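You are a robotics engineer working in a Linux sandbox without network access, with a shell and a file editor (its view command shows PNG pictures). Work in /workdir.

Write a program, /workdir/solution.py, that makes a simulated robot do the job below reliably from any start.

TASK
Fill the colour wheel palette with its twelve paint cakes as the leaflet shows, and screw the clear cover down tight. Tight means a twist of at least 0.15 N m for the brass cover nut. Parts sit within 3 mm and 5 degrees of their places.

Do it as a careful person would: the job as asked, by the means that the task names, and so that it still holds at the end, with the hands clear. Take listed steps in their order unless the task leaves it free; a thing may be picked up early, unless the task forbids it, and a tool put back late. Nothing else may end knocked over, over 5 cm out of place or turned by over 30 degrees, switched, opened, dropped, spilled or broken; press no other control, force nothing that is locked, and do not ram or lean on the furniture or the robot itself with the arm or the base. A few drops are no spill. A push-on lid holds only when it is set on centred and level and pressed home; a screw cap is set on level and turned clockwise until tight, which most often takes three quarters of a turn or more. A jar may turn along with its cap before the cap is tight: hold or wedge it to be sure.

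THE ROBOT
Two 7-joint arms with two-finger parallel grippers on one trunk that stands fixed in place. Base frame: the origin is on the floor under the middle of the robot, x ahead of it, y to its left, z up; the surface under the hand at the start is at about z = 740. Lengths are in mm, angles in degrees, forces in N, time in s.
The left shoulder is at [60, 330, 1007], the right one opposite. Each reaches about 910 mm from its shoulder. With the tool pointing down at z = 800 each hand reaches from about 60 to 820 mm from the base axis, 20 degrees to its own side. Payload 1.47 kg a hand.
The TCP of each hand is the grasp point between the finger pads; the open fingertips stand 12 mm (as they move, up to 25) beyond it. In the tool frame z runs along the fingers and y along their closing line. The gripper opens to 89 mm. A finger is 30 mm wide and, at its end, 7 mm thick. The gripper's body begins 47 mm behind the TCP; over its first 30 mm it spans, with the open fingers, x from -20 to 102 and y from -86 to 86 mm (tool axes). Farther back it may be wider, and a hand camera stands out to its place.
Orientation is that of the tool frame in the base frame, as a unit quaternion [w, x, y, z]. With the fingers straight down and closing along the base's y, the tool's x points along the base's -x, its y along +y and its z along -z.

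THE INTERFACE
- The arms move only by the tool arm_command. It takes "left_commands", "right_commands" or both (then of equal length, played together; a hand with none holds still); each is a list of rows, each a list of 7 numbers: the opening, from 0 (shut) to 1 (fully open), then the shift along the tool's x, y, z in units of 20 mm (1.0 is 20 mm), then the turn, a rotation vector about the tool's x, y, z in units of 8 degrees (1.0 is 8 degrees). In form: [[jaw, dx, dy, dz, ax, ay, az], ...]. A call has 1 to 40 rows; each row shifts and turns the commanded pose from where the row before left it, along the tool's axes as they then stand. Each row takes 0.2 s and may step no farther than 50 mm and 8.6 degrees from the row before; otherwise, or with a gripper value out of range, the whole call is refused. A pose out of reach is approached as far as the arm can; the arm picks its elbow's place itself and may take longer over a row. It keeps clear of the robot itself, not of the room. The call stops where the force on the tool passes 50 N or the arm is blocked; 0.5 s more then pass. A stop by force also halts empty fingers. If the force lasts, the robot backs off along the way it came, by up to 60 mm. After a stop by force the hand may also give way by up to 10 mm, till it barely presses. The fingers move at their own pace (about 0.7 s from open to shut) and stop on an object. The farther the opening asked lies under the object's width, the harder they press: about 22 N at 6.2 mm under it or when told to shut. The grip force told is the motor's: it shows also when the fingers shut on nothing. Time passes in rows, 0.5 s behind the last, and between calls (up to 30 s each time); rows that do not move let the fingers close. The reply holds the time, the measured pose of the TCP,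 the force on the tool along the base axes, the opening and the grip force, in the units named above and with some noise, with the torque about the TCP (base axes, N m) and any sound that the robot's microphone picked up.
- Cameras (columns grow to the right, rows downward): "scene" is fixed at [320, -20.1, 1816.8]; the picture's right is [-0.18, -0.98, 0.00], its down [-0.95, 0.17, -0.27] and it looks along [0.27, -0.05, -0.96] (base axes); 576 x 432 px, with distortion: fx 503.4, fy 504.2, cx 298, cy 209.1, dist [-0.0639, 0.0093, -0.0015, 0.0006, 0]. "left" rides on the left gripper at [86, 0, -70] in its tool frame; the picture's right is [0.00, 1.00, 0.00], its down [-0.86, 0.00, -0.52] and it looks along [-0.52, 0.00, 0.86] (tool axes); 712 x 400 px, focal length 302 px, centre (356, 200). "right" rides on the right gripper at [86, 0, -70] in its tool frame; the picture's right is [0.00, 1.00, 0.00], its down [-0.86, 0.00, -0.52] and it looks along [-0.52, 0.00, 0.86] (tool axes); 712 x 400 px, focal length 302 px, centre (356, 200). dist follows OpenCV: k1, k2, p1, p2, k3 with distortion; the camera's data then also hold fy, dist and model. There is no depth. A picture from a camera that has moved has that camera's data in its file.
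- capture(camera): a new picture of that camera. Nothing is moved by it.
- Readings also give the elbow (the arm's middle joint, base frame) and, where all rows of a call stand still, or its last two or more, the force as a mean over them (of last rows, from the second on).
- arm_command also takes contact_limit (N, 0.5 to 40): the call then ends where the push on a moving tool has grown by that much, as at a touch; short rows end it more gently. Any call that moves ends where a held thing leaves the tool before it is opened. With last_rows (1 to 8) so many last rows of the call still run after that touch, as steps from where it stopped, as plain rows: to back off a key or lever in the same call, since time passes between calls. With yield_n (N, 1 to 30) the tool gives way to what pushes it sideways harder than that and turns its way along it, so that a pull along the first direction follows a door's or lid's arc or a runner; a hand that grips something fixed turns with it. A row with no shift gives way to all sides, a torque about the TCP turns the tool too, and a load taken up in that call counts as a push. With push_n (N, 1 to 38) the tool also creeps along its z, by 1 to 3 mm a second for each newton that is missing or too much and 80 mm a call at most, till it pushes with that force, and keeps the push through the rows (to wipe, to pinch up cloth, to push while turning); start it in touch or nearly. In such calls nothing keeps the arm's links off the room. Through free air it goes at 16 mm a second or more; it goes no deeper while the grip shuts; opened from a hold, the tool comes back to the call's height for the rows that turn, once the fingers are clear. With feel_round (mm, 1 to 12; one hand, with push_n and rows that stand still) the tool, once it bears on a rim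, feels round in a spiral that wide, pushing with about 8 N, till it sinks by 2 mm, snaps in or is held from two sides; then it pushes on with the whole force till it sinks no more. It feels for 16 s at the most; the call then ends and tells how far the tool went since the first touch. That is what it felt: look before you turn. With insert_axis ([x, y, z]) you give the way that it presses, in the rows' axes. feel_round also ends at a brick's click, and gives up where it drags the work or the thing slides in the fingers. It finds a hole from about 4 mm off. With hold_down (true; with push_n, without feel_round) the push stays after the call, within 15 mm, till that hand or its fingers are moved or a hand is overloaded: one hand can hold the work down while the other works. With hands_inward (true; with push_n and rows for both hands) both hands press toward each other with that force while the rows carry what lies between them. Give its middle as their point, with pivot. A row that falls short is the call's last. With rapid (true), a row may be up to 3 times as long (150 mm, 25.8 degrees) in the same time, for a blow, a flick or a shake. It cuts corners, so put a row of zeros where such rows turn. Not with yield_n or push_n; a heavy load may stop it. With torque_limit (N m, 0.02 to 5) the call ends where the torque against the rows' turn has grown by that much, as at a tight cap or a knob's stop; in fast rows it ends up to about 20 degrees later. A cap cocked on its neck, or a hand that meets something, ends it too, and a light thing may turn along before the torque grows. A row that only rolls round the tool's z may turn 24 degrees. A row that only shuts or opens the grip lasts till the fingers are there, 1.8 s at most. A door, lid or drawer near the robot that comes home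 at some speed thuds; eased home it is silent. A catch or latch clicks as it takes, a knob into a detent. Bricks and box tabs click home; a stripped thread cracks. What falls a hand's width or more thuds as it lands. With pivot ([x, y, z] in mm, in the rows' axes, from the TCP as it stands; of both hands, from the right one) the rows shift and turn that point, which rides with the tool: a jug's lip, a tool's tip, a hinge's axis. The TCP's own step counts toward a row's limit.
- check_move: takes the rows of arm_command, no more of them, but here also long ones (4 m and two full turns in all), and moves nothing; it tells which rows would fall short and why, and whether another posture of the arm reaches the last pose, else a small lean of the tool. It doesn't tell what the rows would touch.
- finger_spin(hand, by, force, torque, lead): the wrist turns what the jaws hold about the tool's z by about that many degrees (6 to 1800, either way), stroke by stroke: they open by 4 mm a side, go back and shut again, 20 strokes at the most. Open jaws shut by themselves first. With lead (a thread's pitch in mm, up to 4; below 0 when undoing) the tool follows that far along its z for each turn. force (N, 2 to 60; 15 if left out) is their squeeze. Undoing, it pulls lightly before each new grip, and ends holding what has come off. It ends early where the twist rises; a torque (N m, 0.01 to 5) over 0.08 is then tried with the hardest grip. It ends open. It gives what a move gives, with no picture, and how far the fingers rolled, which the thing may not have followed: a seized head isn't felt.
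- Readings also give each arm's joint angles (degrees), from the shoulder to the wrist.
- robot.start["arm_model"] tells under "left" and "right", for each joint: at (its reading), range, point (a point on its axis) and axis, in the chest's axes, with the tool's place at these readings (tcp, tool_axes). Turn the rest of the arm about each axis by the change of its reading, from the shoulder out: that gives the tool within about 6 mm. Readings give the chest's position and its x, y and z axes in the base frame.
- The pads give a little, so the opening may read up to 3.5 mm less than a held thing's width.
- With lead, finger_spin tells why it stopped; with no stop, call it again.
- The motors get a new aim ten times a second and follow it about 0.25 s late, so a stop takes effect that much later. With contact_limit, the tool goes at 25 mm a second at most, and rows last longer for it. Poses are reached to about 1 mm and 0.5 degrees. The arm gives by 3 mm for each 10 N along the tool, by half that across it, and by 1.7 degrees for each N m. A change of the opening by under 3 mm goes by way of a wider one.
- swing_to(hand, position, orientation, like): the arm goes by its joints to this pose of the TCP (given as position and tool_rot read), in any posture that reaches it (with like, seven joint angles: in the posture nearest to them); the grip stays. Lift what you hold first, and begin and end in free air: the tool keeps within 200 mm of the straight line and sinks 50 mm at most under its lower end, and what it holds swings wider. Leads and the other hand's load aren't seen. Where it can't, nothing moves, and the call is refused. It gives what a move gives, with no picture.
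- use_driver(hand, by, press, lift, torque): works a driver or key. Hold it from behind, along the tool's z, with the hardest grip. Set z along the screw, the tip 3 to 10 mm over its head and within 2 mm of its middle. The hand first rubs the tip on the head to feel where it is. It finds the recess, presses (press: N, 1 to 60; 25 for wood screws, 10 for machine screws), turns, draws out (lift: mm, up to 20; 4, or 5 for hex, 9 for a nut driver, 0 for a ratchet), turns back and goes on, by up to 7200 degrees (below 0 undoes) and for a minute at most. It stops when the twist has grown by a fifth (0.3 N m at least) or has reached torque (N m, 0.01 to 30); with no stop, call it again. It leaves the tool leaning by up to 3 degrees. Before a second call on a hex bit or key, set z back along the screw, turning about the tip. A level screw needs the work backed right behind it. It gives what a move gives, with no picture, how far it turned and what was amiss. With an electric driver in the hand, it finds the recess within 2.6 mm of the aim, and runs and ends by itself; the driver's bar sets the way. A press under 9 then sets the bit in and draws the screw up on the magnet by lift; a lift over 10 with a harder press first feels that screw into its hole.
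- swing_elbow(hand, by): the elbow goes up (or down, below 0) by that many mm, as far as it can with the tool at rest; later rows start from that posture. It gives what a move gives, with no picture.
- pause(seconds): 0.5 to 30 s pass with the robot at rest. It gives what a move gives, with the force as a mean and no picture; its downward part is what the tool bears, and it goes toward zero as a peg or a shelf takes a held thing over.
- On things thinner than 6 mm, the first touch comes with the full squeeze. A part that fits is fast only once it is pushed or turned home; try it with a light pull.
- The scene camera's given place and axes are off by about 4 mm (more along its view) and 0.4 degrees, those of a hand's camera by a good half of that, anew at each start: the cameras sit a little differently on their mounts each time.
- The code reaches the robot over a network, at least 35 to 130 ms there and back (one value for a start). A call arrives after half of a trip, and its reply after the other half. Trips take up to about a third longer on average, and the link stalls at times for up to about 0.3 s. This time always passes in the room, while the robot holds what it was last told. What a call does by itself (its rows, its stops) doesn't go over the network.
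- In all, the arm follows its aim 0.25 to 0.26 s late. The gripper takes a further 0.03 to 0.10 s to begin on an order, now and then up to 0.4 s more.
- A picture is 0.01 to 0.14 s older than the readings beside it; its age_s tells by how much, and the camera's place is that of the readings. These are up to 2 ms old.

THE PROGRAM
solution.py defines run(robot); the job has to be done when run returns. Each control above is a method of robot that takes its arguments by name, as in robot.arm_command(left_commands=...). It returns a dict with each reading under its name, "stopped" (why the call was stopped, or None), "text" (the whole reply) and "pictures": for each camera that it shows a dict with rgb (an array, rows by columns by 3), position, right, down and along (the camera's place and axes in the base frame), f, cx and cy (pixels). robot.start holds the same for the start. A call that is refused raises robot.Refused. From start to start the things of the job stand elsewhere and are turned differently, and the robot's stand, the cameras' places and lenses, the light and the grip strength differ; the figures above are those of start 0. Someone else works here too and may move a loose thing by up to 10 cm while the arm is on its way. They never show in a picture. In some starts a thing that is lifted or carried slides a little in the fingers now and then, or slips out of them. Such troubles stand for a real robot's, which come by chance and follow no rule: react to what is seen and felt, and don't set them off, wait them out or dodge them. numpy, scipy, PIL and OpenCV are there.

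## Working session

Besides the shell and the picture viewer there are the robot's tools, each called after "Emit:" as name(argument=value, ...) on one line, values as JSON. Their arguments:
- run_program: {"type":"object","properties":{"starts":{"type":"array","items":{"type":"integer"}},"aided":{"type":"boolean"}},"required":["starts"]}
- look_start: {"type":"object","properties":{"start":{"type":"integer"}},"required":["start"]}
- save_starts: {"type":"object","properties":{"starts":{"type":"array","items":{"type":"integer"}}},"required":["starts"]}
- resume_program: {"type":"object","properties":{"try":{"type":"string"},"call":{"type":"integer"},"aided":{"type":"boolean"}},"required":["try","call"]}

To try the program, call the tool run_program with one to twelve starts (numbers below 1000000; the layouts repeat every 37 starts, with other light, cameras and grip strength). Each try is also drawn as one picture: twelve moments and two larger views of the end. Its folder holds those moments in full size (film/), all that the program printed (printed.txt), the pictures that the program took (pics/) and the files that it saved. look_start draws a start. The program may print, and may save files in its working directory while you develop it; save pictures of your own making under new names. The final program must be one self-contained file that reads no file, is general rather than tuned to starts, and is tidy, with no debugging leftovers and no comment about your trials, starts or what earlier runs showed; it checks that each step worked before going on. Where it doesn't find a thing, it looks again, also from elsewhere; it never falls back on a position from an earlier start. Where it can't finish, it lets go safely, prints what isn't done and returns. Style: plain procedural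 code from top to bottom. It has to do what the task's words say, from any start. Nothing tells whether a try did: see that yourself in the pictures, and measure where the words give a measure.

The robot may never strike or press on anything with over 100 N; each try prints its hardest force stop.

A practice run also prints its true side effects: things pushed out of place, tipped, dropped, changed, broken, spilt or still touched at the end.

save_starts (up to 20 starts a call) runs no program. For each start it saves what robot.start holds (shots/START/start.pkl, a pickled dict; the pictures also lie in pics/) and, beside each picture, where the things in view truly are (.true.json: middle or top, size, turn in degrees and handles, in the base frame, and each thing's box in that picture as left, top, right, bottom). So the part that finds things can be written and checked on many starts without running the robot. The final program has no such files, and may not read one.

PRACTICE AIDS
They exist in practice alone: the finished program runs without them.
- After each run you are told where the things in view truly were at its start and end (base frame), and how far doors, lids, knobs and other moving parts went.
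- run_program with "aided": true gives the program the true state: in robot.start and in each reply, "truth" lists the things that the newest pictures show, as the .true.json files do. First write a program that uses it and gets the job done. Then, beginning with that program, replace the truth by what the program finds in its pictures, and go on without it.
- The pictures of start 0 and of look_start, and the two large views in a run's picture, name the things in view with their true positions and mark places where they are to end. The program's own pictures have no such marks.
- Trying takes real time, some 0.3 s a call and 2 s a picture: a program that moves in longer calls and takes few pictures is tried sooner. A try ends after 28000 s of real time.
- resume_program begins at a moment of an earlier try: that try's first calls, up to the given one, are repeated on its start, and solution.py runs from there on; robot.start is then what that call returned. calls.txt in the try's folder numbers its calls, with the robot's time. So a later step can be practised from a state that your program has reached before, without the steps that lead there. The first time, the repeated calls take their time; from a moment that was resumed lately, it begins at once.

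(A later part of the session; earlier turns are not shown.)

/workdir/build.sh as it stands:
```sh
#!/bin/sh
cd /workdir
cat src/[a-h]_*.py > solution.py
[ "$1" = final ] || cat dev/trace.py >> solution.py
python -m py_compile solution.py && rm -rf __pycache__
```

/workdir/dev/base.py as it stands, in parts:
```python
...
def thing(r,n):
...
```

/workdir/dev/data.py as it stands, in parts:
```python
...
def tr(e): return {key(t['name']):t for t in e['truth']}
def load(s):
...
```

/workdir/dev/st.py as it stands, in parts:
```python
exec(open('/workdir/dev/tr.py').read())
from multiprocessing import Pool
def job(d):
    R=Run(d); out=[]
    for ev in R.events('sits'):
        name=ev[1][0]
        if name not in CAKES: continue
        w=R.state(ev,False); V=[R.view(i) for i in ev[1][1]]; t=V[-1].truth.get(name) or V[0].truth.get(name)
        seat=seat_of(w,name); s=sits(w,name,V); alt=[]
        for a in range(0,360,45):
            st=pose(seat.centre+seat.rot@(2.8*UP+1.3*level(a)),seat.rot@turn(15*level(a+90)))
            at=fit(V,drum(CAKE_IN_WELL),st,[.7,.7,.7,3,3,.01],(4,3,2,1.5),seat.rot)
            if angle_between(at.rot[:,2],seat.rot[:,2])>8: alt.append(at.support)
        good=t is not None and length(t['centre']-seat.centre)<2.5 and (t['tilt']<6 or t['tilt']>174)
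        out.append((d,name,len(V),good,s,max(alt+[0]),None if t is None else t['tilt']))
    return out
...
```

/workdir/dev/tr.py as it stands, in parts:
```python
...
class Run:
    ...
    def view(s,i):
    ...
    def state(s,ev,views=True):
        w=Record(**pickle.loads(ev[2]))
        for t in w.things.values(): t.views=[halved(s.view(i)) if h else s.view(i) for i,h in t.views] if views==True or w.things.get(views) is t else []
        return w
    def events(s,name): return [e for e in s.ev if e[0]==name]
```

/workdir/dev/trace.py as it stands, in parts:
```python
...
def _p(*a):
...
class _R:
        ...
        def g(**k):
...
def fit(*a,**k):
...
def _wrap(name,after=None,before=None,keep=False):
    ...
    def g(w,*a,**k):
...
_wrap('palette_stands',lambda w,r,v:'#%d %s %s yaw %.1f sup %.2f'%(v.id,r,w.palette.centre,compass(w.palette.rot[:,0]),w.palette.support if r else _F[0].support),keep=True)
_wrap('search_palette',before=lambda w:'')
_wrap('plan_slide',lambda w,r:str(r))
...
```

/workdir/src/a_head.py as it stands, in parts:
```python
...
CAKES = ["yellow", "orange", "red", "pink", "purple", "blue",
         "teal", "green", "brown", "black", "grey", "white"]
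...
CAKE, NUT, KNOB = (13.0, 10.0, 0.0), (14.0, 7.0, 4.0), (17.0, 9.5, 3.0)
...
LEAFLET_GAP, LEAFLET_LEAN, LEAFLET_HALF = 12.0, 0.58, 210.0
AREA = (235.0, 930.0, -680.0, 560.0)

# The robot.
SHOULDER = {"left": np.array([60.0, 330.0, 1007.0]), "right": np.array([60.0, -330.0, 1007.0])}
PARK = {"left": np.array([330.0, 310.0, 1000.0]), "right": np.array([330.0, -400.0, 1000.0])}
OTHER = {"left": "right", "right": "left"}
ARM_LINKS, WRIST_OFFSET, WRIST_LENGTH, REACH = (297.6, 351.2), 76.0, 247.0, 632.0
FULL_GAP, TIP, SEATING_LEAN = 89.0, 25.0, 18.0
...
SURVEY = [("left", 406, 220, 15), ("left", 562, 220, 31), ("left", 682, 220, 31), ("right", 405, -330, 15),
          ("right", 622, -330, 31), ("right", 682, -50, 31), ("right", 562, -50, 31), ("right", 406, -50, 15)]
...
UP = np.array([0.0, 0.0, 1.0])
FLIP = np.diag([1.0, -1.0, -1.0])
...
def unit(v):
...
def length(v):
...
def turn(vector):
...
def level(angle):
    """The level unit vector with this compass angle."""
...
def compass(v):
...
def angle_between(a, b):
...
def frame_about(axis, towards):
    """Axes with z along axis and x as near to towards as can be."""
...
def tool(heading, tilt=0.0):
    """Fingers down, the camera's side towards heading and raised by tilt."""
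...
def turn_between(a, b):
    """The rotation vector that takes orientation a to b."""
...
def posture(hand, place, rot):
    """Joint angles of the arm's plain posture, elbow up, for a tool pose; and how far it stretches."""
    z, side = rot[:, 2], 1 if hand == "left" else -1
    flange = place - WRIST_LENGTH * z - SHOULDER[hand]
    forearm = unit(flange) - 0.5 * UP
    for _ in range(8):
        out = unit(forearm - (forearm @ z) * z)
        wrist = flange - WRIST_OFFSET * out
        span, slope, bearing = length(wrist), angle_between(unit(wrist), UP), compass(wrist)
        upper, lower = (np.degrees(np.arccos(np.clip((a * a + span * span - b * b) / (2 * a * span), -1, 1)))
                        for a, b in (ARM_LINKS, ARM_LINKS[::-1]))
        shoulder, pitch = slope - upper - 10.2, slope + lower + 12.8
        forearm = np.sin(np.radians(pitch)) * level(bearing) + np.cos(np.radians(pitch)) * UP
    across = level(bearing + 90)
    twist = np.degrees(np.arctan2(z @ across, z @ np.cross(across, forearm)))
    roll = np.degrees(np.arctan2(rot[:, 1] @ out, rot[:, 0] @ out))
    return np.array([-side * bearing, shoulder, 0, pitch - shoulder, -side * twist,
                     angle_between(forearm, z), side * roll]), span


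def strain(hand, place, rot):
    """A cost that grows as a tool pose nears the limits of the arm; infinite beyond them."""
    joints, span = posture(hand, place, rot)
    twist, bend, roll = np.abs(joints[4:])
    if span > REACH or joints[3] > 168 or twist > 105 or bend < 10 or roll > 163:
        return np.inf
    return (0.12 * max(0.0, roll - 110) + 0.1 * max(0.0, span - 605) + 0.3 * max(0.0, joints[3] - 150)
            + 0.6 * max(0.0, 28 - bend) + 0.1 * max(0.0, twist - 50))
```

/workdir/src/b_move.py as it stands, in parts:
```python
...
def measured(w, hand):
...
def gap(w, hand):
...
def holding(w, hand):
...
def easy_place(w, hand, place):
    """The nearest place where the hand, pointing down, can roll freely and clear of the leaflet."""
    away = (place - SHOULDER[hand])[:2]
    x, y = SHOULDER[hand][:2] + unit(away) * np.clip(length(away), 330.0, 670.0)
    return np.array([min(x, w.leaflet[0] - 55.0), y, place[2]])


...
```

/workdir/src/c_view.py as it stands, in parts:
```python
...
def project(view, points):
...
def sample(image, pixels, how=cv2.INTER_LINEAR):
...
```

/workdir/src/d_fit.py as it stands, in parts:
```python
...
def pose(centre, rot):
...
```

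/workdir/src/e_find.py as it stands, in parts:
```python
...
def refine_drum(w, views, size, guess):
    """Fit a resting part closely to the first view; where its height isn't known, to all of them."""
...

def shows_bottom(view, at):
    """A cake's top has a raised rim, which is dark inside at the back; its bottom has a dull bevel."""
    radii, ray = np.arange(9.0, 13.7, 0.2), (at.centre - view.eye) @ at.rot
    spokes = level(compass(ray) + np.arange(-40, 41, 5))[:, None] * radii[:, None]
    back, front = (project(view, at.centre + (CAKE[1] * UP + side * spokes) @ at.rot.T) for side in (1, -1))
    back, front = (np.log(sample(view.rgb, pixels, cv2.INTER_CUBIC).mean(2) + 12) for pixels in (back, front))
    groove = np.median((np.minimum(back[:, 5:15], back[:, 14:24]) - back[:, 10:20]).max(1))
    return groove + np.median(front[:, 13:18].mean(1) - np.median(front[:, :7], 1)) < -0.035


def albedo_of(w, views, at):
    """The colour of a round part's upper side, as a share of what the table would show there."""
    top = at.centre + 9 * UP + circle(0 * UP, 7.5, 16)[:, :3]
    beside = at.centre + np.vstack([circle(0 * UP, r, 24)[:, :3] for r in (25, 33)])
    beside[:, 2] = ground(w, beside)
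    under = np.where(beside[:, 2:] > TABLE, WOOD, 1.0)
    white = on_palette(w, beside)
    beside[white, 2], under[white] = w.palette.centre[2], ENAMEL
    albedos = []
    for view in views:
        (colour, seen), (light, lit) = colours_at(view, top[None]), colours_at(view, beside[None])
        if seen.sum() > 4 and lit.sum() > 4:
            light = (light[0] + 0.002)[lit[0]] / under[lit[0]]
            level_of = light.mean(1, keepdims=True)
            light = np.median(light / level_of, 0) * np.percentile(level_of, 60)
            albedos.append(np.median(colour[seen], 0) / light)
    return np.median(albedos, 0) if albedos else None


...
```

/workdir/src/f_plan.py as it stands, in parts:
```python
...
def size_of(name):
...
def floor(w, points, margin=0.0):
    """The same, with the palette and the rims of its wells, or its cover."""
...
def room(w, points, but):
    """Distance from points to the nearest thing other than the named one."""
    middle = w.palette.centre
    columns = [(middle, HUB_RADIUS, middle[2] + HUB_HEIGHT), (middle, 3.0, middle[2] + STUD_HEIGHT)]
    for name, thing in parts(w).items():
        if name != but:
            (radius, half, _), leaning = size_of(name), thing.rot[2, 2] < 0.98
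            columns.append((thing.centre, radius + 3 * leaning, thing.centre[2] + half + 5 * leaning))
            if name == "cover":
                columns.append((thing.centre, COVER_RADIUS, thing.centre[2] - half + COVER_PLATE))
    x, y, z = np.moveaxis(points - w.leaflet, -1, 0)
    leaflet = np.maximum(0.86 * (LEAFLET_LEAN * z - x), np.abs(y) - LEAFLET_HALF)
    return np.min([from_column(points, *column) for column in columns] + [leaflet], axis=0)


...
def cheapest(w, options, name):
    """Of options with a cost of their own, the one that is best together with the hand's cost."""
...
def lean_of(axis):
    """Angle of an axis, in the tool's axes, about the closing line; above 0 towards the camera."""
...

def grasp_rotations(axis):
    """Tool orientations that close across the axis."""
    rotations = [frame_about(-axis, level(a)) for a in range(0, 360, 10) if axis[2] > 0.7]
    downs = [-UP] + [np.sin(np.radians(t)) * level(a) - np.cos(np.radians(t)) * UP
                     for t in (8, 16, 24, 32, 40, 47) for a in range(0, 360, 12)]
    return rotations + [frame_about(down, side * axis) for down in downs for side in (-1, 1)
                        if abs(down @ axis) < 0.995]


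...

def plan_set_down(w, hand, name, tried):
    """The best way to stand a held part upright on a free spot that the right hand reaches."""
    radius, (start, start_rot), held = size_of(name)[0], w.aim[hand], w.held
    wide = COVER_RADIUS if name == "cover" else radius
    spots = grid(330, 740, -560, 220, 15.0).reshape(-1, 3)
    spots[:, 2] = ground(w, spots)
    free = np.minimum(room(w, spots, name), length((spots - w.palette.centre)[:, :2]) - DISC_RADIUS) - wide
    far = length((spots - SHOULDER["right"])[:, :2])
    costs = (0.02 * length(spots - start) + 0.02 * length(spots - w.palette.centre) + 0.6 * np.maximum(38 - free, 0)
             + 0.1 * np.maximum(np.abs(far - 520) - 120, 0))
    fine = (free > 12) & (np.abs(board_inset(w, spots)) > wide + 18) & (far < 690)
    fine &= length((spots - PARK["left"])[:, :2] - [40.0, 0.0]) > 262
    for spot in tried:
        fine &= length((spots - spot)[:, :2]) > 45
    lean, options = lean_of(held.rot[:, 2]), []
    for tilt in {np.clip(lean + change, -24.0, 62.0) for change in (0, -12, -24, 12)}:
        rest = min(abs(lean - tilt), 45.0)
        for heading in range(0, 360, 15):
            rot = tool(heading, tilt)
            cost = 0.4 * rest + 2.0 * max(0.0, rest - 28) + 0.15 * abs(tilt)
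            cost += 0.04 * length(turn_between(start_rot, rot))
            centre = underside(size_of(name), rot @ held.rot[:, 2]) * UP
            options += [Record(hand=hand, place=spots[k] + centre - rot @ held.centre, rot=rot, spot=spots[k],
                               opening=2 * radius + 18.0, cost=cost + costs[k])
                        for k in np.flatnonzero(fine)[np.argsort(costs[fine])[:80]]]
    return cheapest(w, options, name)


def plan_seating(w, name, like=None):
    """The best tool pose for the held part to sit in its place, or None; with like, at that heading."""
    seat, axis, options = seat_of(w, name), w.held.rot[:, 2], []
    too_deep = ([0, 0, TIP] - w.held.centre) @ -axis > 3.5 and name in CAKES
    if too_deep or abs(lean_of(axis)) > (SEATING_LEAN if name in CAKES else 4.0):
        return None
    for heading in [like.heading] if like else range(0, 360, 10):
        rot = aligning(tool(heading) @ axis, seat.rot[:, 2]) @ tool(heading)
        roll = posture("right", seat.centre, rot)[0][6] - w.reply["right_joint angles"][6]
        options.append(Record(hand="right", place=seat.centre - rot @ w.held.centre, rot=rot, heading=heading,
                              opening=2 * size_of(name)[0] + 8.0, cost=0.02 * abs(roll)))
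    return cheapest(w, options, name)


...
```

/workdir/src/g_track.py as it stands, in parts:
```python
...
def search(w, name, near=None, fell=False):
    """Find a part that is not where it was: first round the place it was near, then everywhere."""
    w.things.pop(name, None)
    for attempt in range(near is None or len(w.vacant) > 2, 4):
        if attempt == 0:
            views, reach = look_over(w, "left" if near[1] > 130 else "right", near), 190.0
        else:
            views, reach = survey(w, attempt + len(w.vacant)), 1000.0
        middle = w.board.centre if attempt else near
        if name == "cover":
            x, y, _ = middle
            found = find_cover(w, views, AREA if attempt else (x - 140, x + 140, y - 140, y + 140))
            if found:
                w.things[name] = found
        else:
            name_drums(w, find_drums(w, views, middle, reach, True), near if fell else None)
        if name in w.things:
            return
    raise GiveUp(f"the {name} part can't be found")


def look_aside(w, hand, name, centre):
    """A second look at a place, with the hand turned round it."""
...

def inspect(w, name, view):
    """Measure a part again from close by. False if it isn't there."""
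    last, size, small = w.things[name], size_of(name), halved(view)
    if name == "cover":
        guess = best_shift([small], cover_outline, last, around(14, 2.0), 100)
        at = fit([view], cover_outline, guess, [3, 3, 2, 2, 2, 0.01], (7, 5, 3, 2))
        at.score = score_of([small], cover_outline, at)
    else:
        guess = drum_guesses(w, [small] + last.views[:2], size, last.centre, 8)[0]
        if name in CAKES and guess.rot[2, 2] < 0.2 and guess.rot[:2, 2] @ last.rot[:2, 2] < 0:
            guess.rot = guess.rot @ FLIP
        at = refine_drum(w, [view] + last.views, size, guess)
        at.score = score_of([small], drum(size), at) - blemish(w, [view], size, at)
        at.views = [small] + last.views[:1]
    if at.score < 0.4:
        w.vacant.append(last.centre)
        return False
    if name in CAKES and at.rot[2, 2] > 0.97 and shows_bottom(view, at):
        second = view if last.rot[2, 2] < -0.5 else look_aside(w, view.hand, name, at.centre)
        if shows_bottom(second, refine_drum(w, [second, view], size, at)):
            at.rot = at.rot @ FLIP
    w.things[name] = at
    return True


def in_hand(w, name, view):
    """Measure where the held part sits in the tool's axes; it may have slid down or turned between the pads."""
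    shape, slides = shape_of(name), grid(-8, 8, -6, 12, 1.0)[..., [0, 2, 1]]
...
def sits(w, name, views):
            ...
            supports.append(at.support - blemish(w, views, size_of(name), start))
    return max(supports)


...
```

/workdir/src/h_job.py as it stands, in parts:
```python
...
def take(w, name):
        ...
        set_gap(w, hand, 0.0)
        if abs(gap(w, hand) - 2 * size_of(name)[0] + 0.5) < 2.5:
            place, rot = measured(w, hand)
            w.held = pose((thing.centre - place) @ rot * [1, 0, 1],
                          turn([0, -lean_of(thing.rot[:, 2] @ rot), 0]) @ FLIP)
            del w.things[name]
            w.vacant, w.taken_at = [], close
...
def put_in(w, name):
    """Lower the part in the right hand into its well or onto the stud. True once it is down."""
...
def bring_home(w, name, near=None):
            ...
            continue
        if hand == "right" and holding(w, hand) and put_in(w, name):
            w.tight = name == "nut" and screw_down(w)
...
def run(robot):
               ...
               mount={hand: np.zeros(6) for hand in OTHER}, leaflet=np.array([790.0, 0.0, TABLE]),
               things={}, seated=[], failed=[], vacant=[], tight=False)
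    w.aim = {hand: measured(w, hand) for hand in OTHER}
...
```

```bash
cd /workdir; python - <<'E'
def sub(p,a,b):
    s=open(p).read(); assert s.count(a)==1,(p,a,s.count(a)); open(p,'w').write(s.replace(a,b))
def between(p,a,b,new):
    s=open(p).read(); i=s.index(a); j=s.index(b,i); open(p,'w').write(s[:i]+new+s[j:])
between('src/e_find.py','def shows_bottom','def albedo_of','''def top_look(view, at):
    """Above 0 where a cake shows its top, with a groove inside the rim; below 0 for its bevelled bottom."""
    radii, ray = np.arange(9.0, 13.7, 0.2), (at.centre - view.eye) @ at.rot
    spokes = level(compass(ray) + np.arange(-75, 76, 5))[:, None] * radii[:, None]
    back, front = (project(view, at.centre + (CAKE[1] * UP + side * spokes) @ at.rot.T) for side in (1, -1))
    back, front = (np.log(sample(view.rgb, pixels, cv2.INTER_CUBIC).mean(2) + 12) for pixels in (back, front))
    groove = (np.minimum(back[:, 5:15], back[:, 14:24]) - back[:, 10:20]).max(1)
    edge = front[:, 13:18].mean(1) - np.median(front[:, :7], 1)
    bevel = np.abs(front[:, 11:15].mean(1) - front[:, 3:8].mean(1))
    return np.median(groove[7:-7]) + np.median(edge[7:-7]) - np.median(bevel)


''')
between('src/g_track.py','    if name in CAKES and at.rot[2, 2] > 0.97','def in_hand','''    if name in CAKES and at.rot[2, 2] > 0.97:
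        check_way_up(w, name, view, at)
    elif name in CAKES and at.rot[2, 2] < 0.2:
        w.tumbled.add(name)
    w.things[name] = at
    return True


''')
sub('src/g_track.py','def inspect(w','''def check_way_up(w, name, view, at):
    """Turn a standing cake's pose over if it is on its head, which is likelier after it has tumbled."""
    limit, looks = -0.03 if name in w.tumbled else -0.2, [top_look(view, at)]
    if looks[0] < limit + 0.2:
        second = look_aside(w, view.hand, name, at.centre)
        looks.append(top_look(second, refine_drum(w, [second, view], CAKE, at)))
    if np.mean(looks) < limit:
        at.rot = at.rot @ FLIP
    else:
        w.tumbled.discard(name)


def inspect(w''')
sub('src/g_track.py','''    w.things.pop(name, None)
    for attempt''','''    w.things.pop(name, None)
    if fell and name in CAKES:
        w.tumbled.add(name)
    for attempt''')
sub('src/h_job.py','things={}, seated=[], failed=[], vacant=[], tight=False)','things={}, seated=[], tumbled=set(), failed=[], vacant=[], tight=False)')
sub('src/h_job.py','if hand == "right" and holding(w, hand) and put_in(w, name):','if hand == "right" and holding(w, hand) and name not in w.tumbled and put_in(w, name):')
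sub('src/g_track.py','''    return max(supports)
''','''    if name not in CAKES:
        return max(supports)
    cocked = [pose(seat.centre + seat.rot @ (2.8 * UP + 1.3 * level(a)), seat.rot @ turn(15 * level(a + 90)))
              for a in range(0, 360, 45)]
    rival = max(fit(views, shape, at, [0.7, 0.7, 0.7, 1.5, 1.5, 0.01], (4, 3, 2, 1.5)).support for at in cocked)
    return max(supports) - 2 * max(0.0, rival - max(supports) - 0.05)
''')
# end grasp
between('src/f_plan.py','def grasp_rotations','def plan_set_down','''def grasp_rotations(name, axis):
    """Tool orientations that close across the axis, or on the two ends of a lying cake."""
    rotations = [frame_about(-axis, level(a)) for a in range(0, 360, 10) if axis[2] > 0.7]
    if name in CAKES and abs(axis[2]) < 0.2:
        rotations += [frame_about(-UP, side * np.cross(axis, UP)) for side in (-1, 1)]
    downs = [-UP] + [np.sin(np.radians(t)) * level(a) - np.cos(np.radians(t)) * UP
                     for t in (8, 16, 24, 32, 40, 47) for a in range(0, 360, 12)]
    return rotations + [frame_about(down, side * axis) for down in downs for side in (-1, 1)
                        if abs(down @ axis) < 0.995]


def plan_grasp(w, name, like=None):
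    """The best way to take a part, or None; with like, the best of those close to that grasp.
    A grasp is final if the right hand can seat the part without setting it down first."""
    thing, (radius, half, _), options = w.things[name], size_of(name), []
    for rot in grasp_rotations(name, thing.rot[:, 2]):
        by_ends = abs(thing.rot[:, 2] @ rot[:, 1]) > 0.9
        lean, width = (90.0, 2 * half) if by_ends else (lean_of(thing.rot[:, 2] @ rot), 2 * radius)
        straight = abs(lean) < (SEATING_LEAN - 1 if name in CAKES else 1.0)
        if (like and length(turn_between(like.rot, rot)) > 18) or (name == "cover" and not straight):
            continue
        depth = TIP - (6.5 if not straight else 0.0 if name in CAKES else 2.5)
        place, opening = thing.centre - rot @ [-4.0 if lean > 50 else 0.0, 0.0, depth], width + 18.0 - 4.0 * by_ends
        tips = [[x, y * side, TIP] for x in (-15, 0, 15) for y in (width / 2, opening / 2 + 7) for side in (-1, 1)]
        points = place + tips @ rot.T
        short = max(0.0, (floor(w, points, 3) + 2.2 - points[:, 2]).max())
        cost = 0.25 * angle_between(rot[:, 2], -UP) + 0.5 * short + 8.0 * max(0.0, depth - short * rot[2, 2] - TIP)
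        cost += 0.4 * abs(np.degrees(np.arcsin(rot[2, 1]))) + 0.4 * abs(lean) * straight + 40.0 * by_ends
        cost += np.interp(lean, [-130, -52, -48, -15, 60, 93, 97, 230], [90, 50, 10, 0, 0, 10, 30, 110])
        for hand in [like.hand] if like else OTHER:
            final = straight and hand == "right"
            fault = sum(length(turn_between(g.rot, rot)) < 25 for g in w.failed if g.hand == hand)
            roll = compass(rot[:, 0] @ turn(compass(place - SHOULDER[hand]) * UP))
            extra = 22.0 * (not final) + 4.0 * (hand == "left") + 15.0 * fault + 0.02 * abs(roll)
            options.append(Record(hand=hand, place=place + short * UP, rot=rot, width=width, opening=opening,
                                  final=final, cost=cost + extra))
    return cheapest(w, options, name)


''')
sub('src/f_plan.py','''    lean, options = lean_of(held.rot[:, 2]), []
''','''    lean, options = 0.0 if abs(held.rot[1, 2]) > 0.9 else lean_of(held.rot[:, 2]), []
''')
sub('src/f_plan.py','if too_deep or abs(lean_of(axis)) > (SEATING','if too_deep or angle_between(axis, -UP) > (SEATING')
sub('src/h_job.py','''        if abs(gap(w, hand) - 2 * size_of(name)[0] + 0.5) < 2.5:
            place, rot = measured(w, hand)
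            w.held = pose((thing.centre - place) @ rot * [1, 0, 1],
                          turn([0, -lean_of(thing.rot[:, 2] @ rot), 0]) @ FLIP)
''','''        if abs(gap(w, hand) - close.width + 0.5) < 2.5:
            place, rot = measured(w, hand)
            axis = thing.rot[:, 2] @ rot
            w.held = pose((thing.centre - place) @ rot * [1, 0, 1],
                          turn([90, 0, 0] if abs(axis[1]) > 0.9 else [0, -lean_of(axis), 0]) @ FLIP)
''')
# wall
sub('src/a_head.py','''AREA = (235.0, 930.0, -680.0, 560.0)
''','''AREA, WALL = (235.0, 930.0, -680.0, 560.0), 490.0
''')
sub('src/a_head.py','''    if span > REACH or joints[3] > 168 or twist > 105 or bend < 10 or roll > 163:
''','''    elbow = SHOULDER[hand][1] - ARM_LINKS[0] * np.prod(np.sin(np.radians(joints[:2] + [0.0, 10.2])))
    if span > REACH or joints[3] > 168 or twist > 105 or bend < 10 or roll > 163 or elbow + 115 > WALL:
''')
sub('src/a_head.py','how far it stretches','how far it stretches')
sub('src/a_head.py','nears the limits of the arm; infinite beyond them.','nears the limits of the arm; infinite beyond them or the wall.')
sub('src/b_move.py','''    x, y = SHOULDER[hand][:2] + unit(away) * np.clip(length(away), 330.0, 670.0)
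''','''    least = 330.0 + (0.2 * abs(away[1]) if hand == "left" else 0.0)
    x, y = SHOULDER[hand][:2] + unit(away) * np.clip(length(away), least, 670.0)
''')
sub('src/b_move.py','clear of the leaflet.','clear of leaflet and wall.')
sub('src/f_plan.py','''for column in columns] + [leaflet], axis=0)''','''for column in columns] + [leaflet, WALL - points[..., 1]], axis=0)''')
s=open('dev/flip.py').read().replace("seated=[], failed","seated=[], tumbled=set(), failed"); open('dev/flip.py','w').write(s)
sub('dev/tr.py',"w=Record(**pickle.loads(ev[2]))","w=Record(**{'tumbled':set(),**pickle.loads(ev[2])})")
sub('dev/trace.py',"_wrap('search_palette'","_tl=top_look\ndef top_look(v,at):\n    r=_tl(v,at)\n    if r<.1: _p('top_look %.2f'%r)\n    return r\n_wrap('search_palette'")
E
cat > /tmp/x.py <<'E'
exec(open('/workdir/dev/tr.py').read())
def el(h,p,r):
    j=posture(h,np.array(p,float),r)[0]; return SHOULDER[h][1]-ARM_LINKS[0]*np.prod(np.sin(np.radians(j[:2]+[0,10.2])))
w=Record(leaflet=np.array([790.,0,740]))
for aside in (0,60,-60):
    print([round(el(h,easy_place(w,h,np.array([x,y+aside,996.-t])),tool(0,t))) for h,x,y,t in SURVEY[:3]])
print('park',el('left',PARK['left'],tool(0)))
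for p in ((283,135),(300,60),(300,200),(330,40),(380,162),(295,87),(365,237)):
    e=easy_place(w,'left',np.array([*p,910.])); print(p,e,round(el('left',e,tool(0))),[round(el('left',[*p,z],tool(0))) for z in (775,826,860)],[round(el('left',e+20*UP,tool(0,t))) for t in (0,15,30)])
R=Run('020_start15')
for ev in R.events('inspect'):
    if ev[1][0]=='grey' and ev[1][1]>73:
        w=R.state(ev,False); w.failed=[]; g=plan_grasp(w,'grey'); print(w.things['grey'].centre,g.hand,g.place,g.width,round(g.cost),angle_between(g.rot[:,2],-UP))
E
python /tmp/x.py; python dev/st.py '020_*' '019_start22' | awk 'NR<4 || /False/ || ($(NF-2)<0.5)'
```

```text
[369, 327, 308]
[352, 330, 321]
[372, 319, 292]
park 341.53935214945096
(283, 135) [337.78  87.1  910.  ] 347 [322, 361, 380] [353, 383, 404]
(300, 60) [315.12  42.99 910.  ] 338 [280, 315, 334] [345, 372, 388]
(300, 200) [373.03 160.44 910.  ] 349 [336, 366, 380] [353, 381, 402]
(330, 40) [330.  40. 910.] 329 [262, 292, 309] [335, 361, 377]
(380, 162) [381.93 160.99 910.  ] 345 [299, 320, 332] [349, 376, 395]
(295, 87) [323.19  57.85 910.  ] 342 [295, 331, 351] [348, 376, 395]
(365, 237) [393.44 228.33 910.  ] 344 [321, 336, 345] [347, 366, 378]
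[ 564.14 -162.13  770.37] right [ 566.97 -164.96  792.46] 20.0 81 0.0
[ 564.69 -162.14  771.04] right [ 567.2  -165.26  792.45] 20.0 83 0.0
[ 564.24 -162.85  770.38] right [ 567.07 -165.68  792.45] 20.0 81 0.0
[ 564.82 -161.95  771.16] right [ 567.33 -165.06  792.45] 20.0 84 0.0
[ 568.28 -168.36  770.37] right [ 565.46 -165.53  792.46] 20.0 82 0.0
[ 568.41 -168.19  770.37] right [ 565.58 -165.36  792.46] 20.0 82 0.0
[ 568.31 -167.78  770.37] right [ 565.48 -164.95  792.46] 20.0 83 0.0
[ 563.68 -160.41  770.38] right [ 562.77 -166.83  799.46] 26.0 113 15.999999999999995
[ 564.11 -160.98  771.19] right [ 566.54 -164.16  792.45] 20.0 86 0.0
[ 563.89 -161.83  770.38] right [ 566.72 -164.66  792.46] 20.0 81 0.0
[ 564.17 -160.96  771.14] right [ 566.62 -164.12  792.45] 20.0 86 0.0
[ 563.34 -161.56  770.37] right [ 566.17 -164.39  792.46] 20.0 82 0.0
[ 563.94 -161.08  771.01] right [ 566.39 -164.24  792.45] 20.0 86 0.0
[ 563.35 -162.4   770.38] right [ 566.17 -165.23  792.46] 20.0 81 0.0
[ 563.88 -161.24  771.24] right [ 566.32 -164.41  792.45] 20.0 86 0.0
[ 563.29 -161.94  770.38] right [ 566.12 -164.76  792.46] 20.0 81 0.0
1 56 sup [0.21 0.38 0.53 0.68] alt-sup [-0.11  0.08  0.24  0.42]
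2 18 sup [0.56 0.56 0.57 0.64] alt-sup [-0.12 -0.08 -0.06 -0.06]
4 49 sup [0.58 0.59 0.61 0.68] alt-sup [-0.19 -0.05 -0.02 -0.01]
('020_start16', 'orange', 4, np.False_) -0.10 0.36 180
('020_start17', 'blue', 4, np.False_) -0.20 0.47 90
('020_start28', 'purple', 4, np.False_) 0.13 0.73 16
('019_start22', 'teal', 1, True) 0.21 0.63 0
```

```bash
cd /workdir; python - <<'E'
def sub(p,a,b):
    s=open(p).read(); assert s.count(a)==1,(p,a,s.count(a)); open(p,'w').write(s.replace(a,b))
sub('src/a_head.py','''    elbow = SHOULDER[hand][1] - ARM_LINKS[0] * np.prod(np.sin(np.radians(joints[:2] + [0.0, 10.2])))
    if span > REACH or joints[3] > 168 or twist > 105 or bend < 10 or roll > 163 or elbow + 115 > WALL:
''','''    elbow_out = -ARM_LINKS[0] * np.prod(np.sin(np.radians(joints[:2] + [0.0, 10.2])))
    at_wall = SHOULDER[hand][1] + elbow_out + ELBOW_BULK > WALL
    if span > REACH or joints[3] > 168 or twist > 105 or bend < 10 or roll > 163 or at_wall:
''')
sub('src/a_head.py','ARM_LINKS, WRIST_OFFSET, WRIST_LENGTH, REACH = (297.6, 351.2), 76.0, 247.0, 632.0','ARM_LINKS, ELBOW_BULK, WRIST_OFFSET, WRIST_LENGTH, REACH = (297.6, 351.2), 115.0, 76.0, 247.0, 632.0')
E
./build.sh; (echo "SEED,LATE,PROB=None,0.55,{'cake':0.35,'cover':0.5,'nut':0.5}"; cat dev/drop.py) >> solution.py; awk 'length>120{print FILENAME": "FNR": "length}' src/*.py
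cat > dev/end.py <<'E'
import sys,glob,pickle,numpy as np
exec(open('/workdir/dev/data.py').read())
# true end state from the last truths in the trace
for pat in sys.argv[1:]:
  for d in sorted(glob.glob(f'/workdir/runs/{pat}')):
    try: L=pickle.load(open(d+'/trace.pkl','rb'))['log']
    except Exception: print(d,'no trace'); continue
    T={}
    for e in L:
        if e['truth']: T.update(tr(e))
    p=np.array(T['palette']['centre'],float); bad=[]
    y=np.array(T['yellow']['centre'])-p; a0=compass(y)
    for i,n in enumerate(CAKES+['cover','nut']):
        t=T[n]; c=np.array(t['centre'])-p
        want=75*level(a0-30*i)+[0,0,-12] if i<12 else np.array([0,0,9 if n=='cover' else 26])
        if length(c-want)>(3.5 if T['palette']['tilt']<1 else 7) or t['tilt']>5: bad.append((n,(c-want).round(),t['tilt']))
    print(d.split('/')[-1],'OK' if not bad else bad)
E
```

```text
(no output)
```

Emit:
run_program(starts=[31,32,34,35,36,15], aided=true)

```text
start 31: the program ran to its end; ended at 1276 s after 725 calls; force stops 0; side effects: none; picture: runs/021_start31/film.png
truly, at the start (base frame, mm): colour wheel palette middle [497.0, -32.0, 780.0], turned 89.0 degrees; yellow paint cake middle [495.0, 197.0, 759.0], turned 77.0 degrees; orange paint cake middle [716.0, 65.0, 759.0], turned -7.0 degrees; red paint cake middle [747.0, 121.0, 759.0], turned 45.0 degrees; pink paint cake middle [570.0, 285.0, 755.0], turned -28.0 degrees; purple paint cake middle [440.0, 203.0, 755.0], turned 56.0 degrees; blue paint cake middle [670.0, 64.0, 759.0], turned -73.0 degrees; teal paint cake middle [669.0, -60.0, 759.0], turned -73.0 degrees; green paint cake middle [333.0, 184.0, 750.0], turned -134.0 degrees; brown paint cake middle [626.0, -113.0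, 759.0], turned 4.0 degrees; black paint cake middle [754.0, 228.0, 759.0], turned -166.0 degrees; grey paint cake middle [507.0, 274.0, 759.0], turned -63.0 degrees; white paint cake middle [715.0, -213.0, 759.0], turned -105.0 degrees; clear palette cover middle [567.0, -373.0, 758.0], turned 24.0 degrees; brass cover nut middle [718.0, -8.0, 756.0], turned -115.0 degrees; paint project board middle [610.0, -65.0, 744.0], turned -90.0 degrees
truly, at the end (base frame, mm): colour wheel palette middle [497.0, -33.0, 780.0], turned 89.0 degrees; yellow paint cake middle [422.0, -32.0, 768.0], turned 161.0 degrees; orange paint cake middle [433.0, 6.0, 768.0], turned 51.0 degrees; red paint cake middle [460.0, 33.0, 768.0], turned 37.0 degrees; pink paint cake middle [499.0, 42.0, 768.0], turned 158.0 degrees; purple paint cake middle [535.0, 31.0, 768.0], turned 23.0 degrees; blue paint cake middle [563.0, 4.0, 768.0], turned -150.0 degrees; teal paint cake middle [572.0, -34.0, 768.0], turned 7.0 degrees; green paint cake middle [561.0, -72.0, 768.0], turned -118.0 degrees; brown paint cake middle [533.0, -99.0, 768.0], turned 24.0 degrees; black paint cake middle [496.0, -108.0, 768.0], turned 169.0 degrees; grey paint cake middle [458.0, -97.0, 768.0], turned 72.0 degrees; white paint cake middle [432.0, -69.0, 768.0], turned -15.0 degrees; clear palette cover middle [496.0, -33.0, 789.0], turned 77.0 degrees; brass cover nut middle [497.0, -33.0, 806.0], turned -141.0 degrees
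Done.
calls 725 pics 108 cpu 163 elbow (423.0, 242) wall 593

start 32: the program ran to its end; ended at 1731 s after 937 calls; force stops 0; side effects: none; picture: runs/021_start32/film.png
truly, at the start (base frame, mm): colour wheel palette middle [570.0, -165.0, 780.0], turned -90.0 degrees; yellow paint cake middle [559.0, 70.0, 759.0], turned 79.0 degrees; orange paint cake middle [768.0, 145.0, 759.0], turned -151.0 degrees; red paint cake middle [363.0, 74.0, 750.0], turned -166.0 degrees; pink paint cake middle [528.0, 233.0, 750.0], turned -31.0 degrees; purple paint cake middle [600.0, 204.0, 753.0], turned 175.0 degrees; blue paint cake middle [608.0, 86.0, 759.0], turned 170.0 degrees; teal paint cake middle [713.0, -102.0, 759.0], turned 3.0 degrees; green paint cake middle [720.0, -186.0, 759.0], turned 27.0 degrees; brown paint cake middle [575.0, -17.0, 759.0], turned 13.0 degrees; black paint cake middle [690.0, 187.0, 754.0], turned -161.0 degrees; grey paint cake middle [388.0, -251.0, 750.0], turned -165.0 degrees; white paint cake middle [519.0, 137.0, 759.0], turned -104.0 degrees; clear palette cover middle [599.0, -457.0, 758.0], turned -113.0 degrees; brass cover nut middle [370.0, -50.0, 747.0], turned 176.0 degrees; paint project board middle [610.0, -165.0, 744.0], turned -90.0 degrees
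truly, at the end (base frame, mm): colour wheel palette middle [569.0, -167.0, 780.0], turned -89.0 degrees; yellow paint cake middle [643.0, -166.0, 768.0], turned 50.0 degrees; orange paint cake middle [634.0, -203.0, 768.0], turned -110.0 degrees; red paint cake middle [607.0, -231.0, 768.0], turned -36.0 degrees; pink paint cake middle [570.0, -242.0, 768.0], turned -66.0 degrees; purple paint cake middle [532.0, -232.0, 768.0], turned -37.0 degrees; blue paint cake middle [504.0, -206.0, 768.0], turned 95.0 degrees; teal paint cake middle [493.0, -168.0, 768.0], turned 83.0 degrees; green paint cake middle [503.0, -130.0, 768.0], turned 153.0 degrees; brown paint cake middle [530.0, -103.0, 768.0], turned 23.0 degrees; black paint cake middle [568.0, -92.0, 768.0], turned 177.0 degrees; grey paint cake middle [633.0, -129.0, 768.0], turned 89.0 degrees; white paint cake middle [674.0, -76.0, 759.0], turned 10.0 degrees; clear palette cover middle [569.0, -167.0, 789.0], turned -74.0 degrees; brass cover nut middle [569.0, -167.0, 806.0], turned 121.0 degrees; paint project board middle [610.0, -165.0, 744.0], turned -90.0 degrees
Done.
calls 937 pics 165 cpu 264 elbow (367.5, 320) wall 493

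start 34: the program ran to its end; ended at 1535 s after 833 calls; force stops 0; side effects: none; picture: runs/021_start34/film.png
truly, at the start (base frame, mm): colour wheel palette middle [620.0, -65.0, 780.0], turned -90.0 degrees; yellow paint cake middle [789.0, 236.0, 759.0], turned -162.0 degrees; orange paint cake middle [522.0, 61.0, 759.0], turned 93.0 degrees; red paint cake middle [744.0, 224.0, 759.0], turned -5.0 degrees; pink paint cake middle [703.0, 355.0, 750.0], turned 4.0 degrees; purple paint cake middle [418.0, 30.0, 750.0], turned -3.0 degrees; blue paint cake middle [715.0, 142.0, 759.0], turned 43.0 degrees; teal paint cake middle [721.0, 286.0, 754.0], turned -141.0 degrees; green paint cake middle [609.0, 330.0, 750.0], turned -137.0 degrees; brown paint cake middle [784.0, 139.0, 759.0], turned -122.0 degrees; black paint cake middle [453.0, 276.0, 750.0], turned 26.0 degrees; grey paint cake middle [726.0, 63.0, 759.0], turned 101.0 degrees; white paint cake middle [752.0, -162.0, 759.0], turned 38.0 degrees; clear palette cover middle [693.0, -377.0, 758.0], turned -111.0 degrees; brass cover nut middle [427.0, -203.0, 747.0], turned -109.0 degrees; paint project board middle [660.0, -65.0, 744.0], turned -90.0 degrees
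truly, at the end (base frame, mm): colour wheel palette middle [612.0, -73.0, 780.0], turned -89.0 degrees; yellow paint cake middle [687.0, -71.0, 768.0], turned 171.0 degrees; orange paint cake middle [678.0, -109.0, 768.0], turned 124.0 degrees; red paint cake middle [651.0, -137.0, 768.0], turned -7.0 degrees; pink paint cake middle [614.0, -148.0, 768.0], turned -15.0 degrees; purple paint cake middle [576.0, -139.0, 768.0], turned -88.0 degrees; blue paint cake middle [548.0, -112.0, 768.0], turned -30.0 degrees; teal paint cake middle [538.0, -75.0, 768.0], turned -101.0 degrees; green paint cake middle [546.0, -37.0, 768.0], turned -102.0 degrees; brown paint cake middle [573.0, -9.0, 768.0], turned -24.0 degrees; black paint cake middle [610.0, 1.0, 768.0], turned 8.0 degrees; grey paint cake middle [648.0, -8.0, 768.0], turned 54.0 degrees; white paint cake middle [676.0, -34.0, 768.0], turned -70.0 degrees; clear palette cover middle [612.0, -73.0, 789.0], turned -81.0 degrees; brass cover nut middle [612.0, -73.0, 806.0], turned -118.0 degrees
Done.
calls 833 pics 133 cpu 237 elbow (360.7, 4) wall 594

start 35: the program ran to its end; ended at 1465 s after 770 calls; force stops 0; side effects: none; picture: runs/021_start35/film.png
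truly, at the start (base frame, mm): colour wheel palette middle [570.0, -186.0, 780.0], turned -89.0 degrees; yellow paint cake middle [402.0, -59.0, 750.0], turned -3.0 degrees; orange paint cake middle [758.0, -72.0, 759.0], turned -10.0 degrees; red paint cake middle [305.0, 69.0, 750.0], turned 70.0 degrees; pink paint cake middle [512.0, 181.0, 753.0], turned 175.0 degrees; purple paint cake middle [809.0, 167.0, 750.0], turned 177.0 degrees; blue paint cake middle [560.0, -19.0, 759.0], turned -62.0 degrees; teal paint cake middle [724.0, -140.0, 759.0], turned -54.0 degrees; green paint cake middle [637.0, 164.0, 755.0], turned 171.0 degrees; brown paint cake middle [692.0, -45.0, 759.0], turned -102.0 degrees; black paint cake middle [613.0, -35.0, 759.0], turned -64.0 degrees; grey paint cake middle [397.0, -196.0, 750.0], turned 157.0 degrees; white paint cake middle [731.0, 133.0, 759.0], turned 67.0 degrees; clear palette cover middle [552.0, -482.0, 758.0], turned 84.0 degrees; brass cover nut middle [630.0, -312.0, 756.0], turned -93.0 degrees; paint project board middle [610.0, -186.0, 744.0], turned -89.0 degrees
truly, at the end (base frame, mm): colour wheel palette middle [566.0, -191.0, 780.0], turned -91.0 degrees; yellow paint cake middle [641.0, -192.0, 768.0], turned -37.0 degrees; orange paint cake middle [630.0, -230.0, 768.0], turned 24.0 degrees; red paint cake middle [602.0, -257.0, 768.0], turned 5.0 degrees; pink paint cake middle [565.0, -266.0, 768.0], turned 69.0 degrees; purple paint cake middle [528.0, -255.0, 768.0], turned -180.0 degrees; blue paint cake middle [501.0, -227.0, 768.0], turned -131.0 degrees; teal paint cake middle [491.0, -190.0, 768.0], turned 6.0 degrees; green paint cake middle [502.0, -153.0, 768.0], turned 107.0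 degrees; brown paint cake middle [530.0, -125.0, 768.0], turned -73.0 degrees; black paint cake middle [568.0, -117.0, 768.0], turned -74.0 degrees; grey paint cake middle [605.0, -127.0, 768.0], turned 124.0 degrees; white paint cake middle [632.0, -155.0, 768.0], turned -15.0 degrees; clear palette cover middle [566.0, -191.0, 789.0], turned 134.0 degrees; brass cover nut middle [566.0, -191.0, 806.0], turned -113.0 degrees; paint project board middle [611.0, -186.0, 744.0], turned -89.0 degrees
Done.
calls 770 pics 132 cpu 274 elbow (364.7, 1) wall 472

start 36: the program ran to its end; ended at 1106 s after 632 calls; force stops 0; side effects: none; picture: runs/021_start36/film.png
truly, at the start (base frame, mm): colour wheel palette middle [570.0, -165.0, 780.0], turned -90.0 degrees; yellow paint cake middle [402.0, -120.0, 750.0], turned 34.0 degrees; orange paint cake middle [669.0, 58.0, 759.0], turned -71.0 degrees; red paint cake middle [736.0, -210.0, 759.0], turned -18.0 degrees; pink paint cake middle [421.0, -8.0, 750.0], turned -58.0 degrees; purple paint cake middle [720.0, 18.0, 759.0], turned 44.0 degrees; blue paint cake middle [328.0, 104.0, 750.0], turned -169.0 degrees; teal paint cake middle [564.0, 69.0, 759.0], turned -53.0 degrees; green paint cake middle [650.0, 201.0, 753.0], turned -5.0 degrees; brown paint cake middle [512.0, 111.0, 759.0], turned -44.0 degrees; black paint cake middle [747.0, -83.0, 759.0], turned 75.0 degrees; grey paint cake middle [722.0, 136.0, 759.0], turned 43.0 degrees; white paint cake middle [426.0, 224.0, 750.0], turned -84.0 degrees; clear palette cover middle [582.0, -465.0, 758.0], turned 112.0 degrees; brass cover nut middle [348.0, -220.0, 747.0], turned -113.0 degrees; paint project board middle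 [610.0, -165.0, 744.0], turned -90.0 degrees
truly, at the end (base frame, mm): colour wheel palette middle [570.0, -165.0, 780.0], turned -90.0 degrees; yellow paint cake middle [645.0, -164.0, 768.0], turned 14.0 degrees; orange paint cake middle [635.0, -202.0, 768.0], turned -68.0 degrees; red paint cake middle [607.0, -230.0, 768.0], turned 23.0 degrees; pink paint cake middle [570.0, -239.0, 768.0], turned -68.0 degrees; purple paint cake middle [533.0, -230.0, 773.0], turned -47.0 degrees; blue paint cake middle [328.0, 104.0, 750.0], turned -169.0 degrees; teal paint cake middle [564.0, 69.0, 759.0], turned -53.0 degrees; green paint cake middle [650.0, 201.0, 753.0], turned -5.0 degrees; brown paint cake middle [512.0, 111.0, 759.0], turned -44.0 degrees; black paint cake middle [747.0, -83.0, 759.0], turned 75.0 degrees; grey paint cake middle [722.0, 136.0, 759.0], turned 43.0 degrees; white paint cake middle [426.0, 224.0, 750.0], turned -84.0 degrees; clear palette cover middle [582.0, -465.0, 758.0], turned 112.0 degrees; brass cover nut middle [348.0, -220.0, 747.0], turned -113.0 degrees; paint project board middle [610.0, -165.0, 744.0], turned -90.0 degrees
Stopped: the purple part can't be found
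Not in place: purple, blue, teal, green, brown, black, grey, white, cover, nut
calls 632 pics 130 cpu 323 elbow (369.7, 1) wall 493

start 15: the program ran to its end; ended at 1086 s after 622 calls; force stops 0; side effects: none; picture: runs/021_start15/film.png
truly, at the start (base frame, mm): colour wheel palette middle [541.0, -141.0, 780.0], turned 2.0 degrees; yellow paint cake middle [533.0, 99.0, 759.0], turned 162.0 degrees; orange paint cake middle [669.0, 118.0, 759.0], turned 171.0 degrees; red paint cake middle [304.0, -97.0, 750.0], turned -135.0 degrees; pink paint cake middle [685.0, 226.0, 750.0], turned 175.0 degrees; purple paint cake middle [406.0, 28.0, 750.0], turned -73.0 degrees; blue paint cake middle [488.0, 187.0, 754.0], turned 141.0 degrees; teal paint cake middle [476.0, -297.0, 759.0], turned -82.0 degrees; green paint cake middle [565.0, 229.0, 750.0], turned 96.0 degrees; brown paint cake middle [755.0, -26.0, 759.0], turned 125.0 degrees; black paint cake middle [399.0, -38.0, 750.0], turned 178.0 degrees; grey paint cake middle [689.0, -144.0, 759.0], turned 9.0 degrees; white paint cake middle [645.0, 39.0, 759.0], turned -84.0 degrees; clear palette cover middle [600.0, -470.0, 758.0], turned -31.0 degrees; brass cover nut middle [391.0, -84.0, 747.0], turned 93.0 degrees; paint project board middle [610.0, -165.0, 744.0], turned -90.0 degrees
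truly, at the end (base frame, mm): colour wheel palette middle [540.0, -145.0, 780.0], turned 1.0 degrees; yellow paint cake middle [539.0, -71.0, 768.0], turned 141.0 degrees; orange paint cake middle [576.0, -79.0, 768.0], turned 114.0 degrees; red paint cake middle [604.0, -106.0, 768.0], turned 148.0 degrees; pink paint cake middle [615.0, -143.0, 768.0], turned 64.0 degrees; purple paint cake middle [605.0, -181.0, 768.0], turned -52.0 degrees; blue paint cake middle [579.0, -209.0, 768.0], turned 74.0 degrees; teal paint cake middle [541.0, -220.0, 768.0], turned -72.0 degrees; green paint cake middle [504.0, -211.0, 768.0], turned 51.0 degrees; brown paint cake middle [476.0, -184.0, 768.0], turned 39.0 degrees; black paint cake middle [465.0, -146.0, 768.0], turned -143.0 degrees; grey paint cake middle [475.0, -109.0, 768.0], turned 59.0 degrees; white paint cake middle [502.0, -81.0, 768.0], turned -85.0 degrees; clear palette cover middle [540.0, -144.0, 789.0], turned 7.0 degrees; brass cover nut middle [540.0, -145.0, 806.0], turned 47.0 degrees; paint project board middle [610.0, -165.0, 744.0], turned -90.0 degrees
Done.
calls 622 pics 93 cpu 123 elbow (360.8, 4) wall 493
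```

```bash
cd /workdir; python dev/end.py '021_*'
```

```text
021_start15 OK
021_start31 OK
021_start32 [('grey', array([ 27., -27.,   0.]), 0), ('white', array([41., 53., -9.]), 0)]
021_start34 [('white', array([ 0., -0.,  0.]), 180)]
021_start35 [('red', array([-1., -1.,  0.]), 180)]
021_start36 [('purple', array([-0.,  0.,  5.]), 64), ('blue', array([-178.,  307.,  -18.]), 0), ('teal', array([ 69., 235.,  -9.]), 0), ('green', array([145., 329., -15.]), 90), ('brown', array([-20., 212.,  -9.]), 0), ('black', array([178.,   7.,  -9.]), 0), ('grey', array([115., 236.,  -9.]), 0), ('white', array([-208.,  351.,  -18.]), 0), ('cover', array([  12., -300.,  -31.]), 0), ('nut', array([-222.,  -55.,  -59.]), 0)]
```

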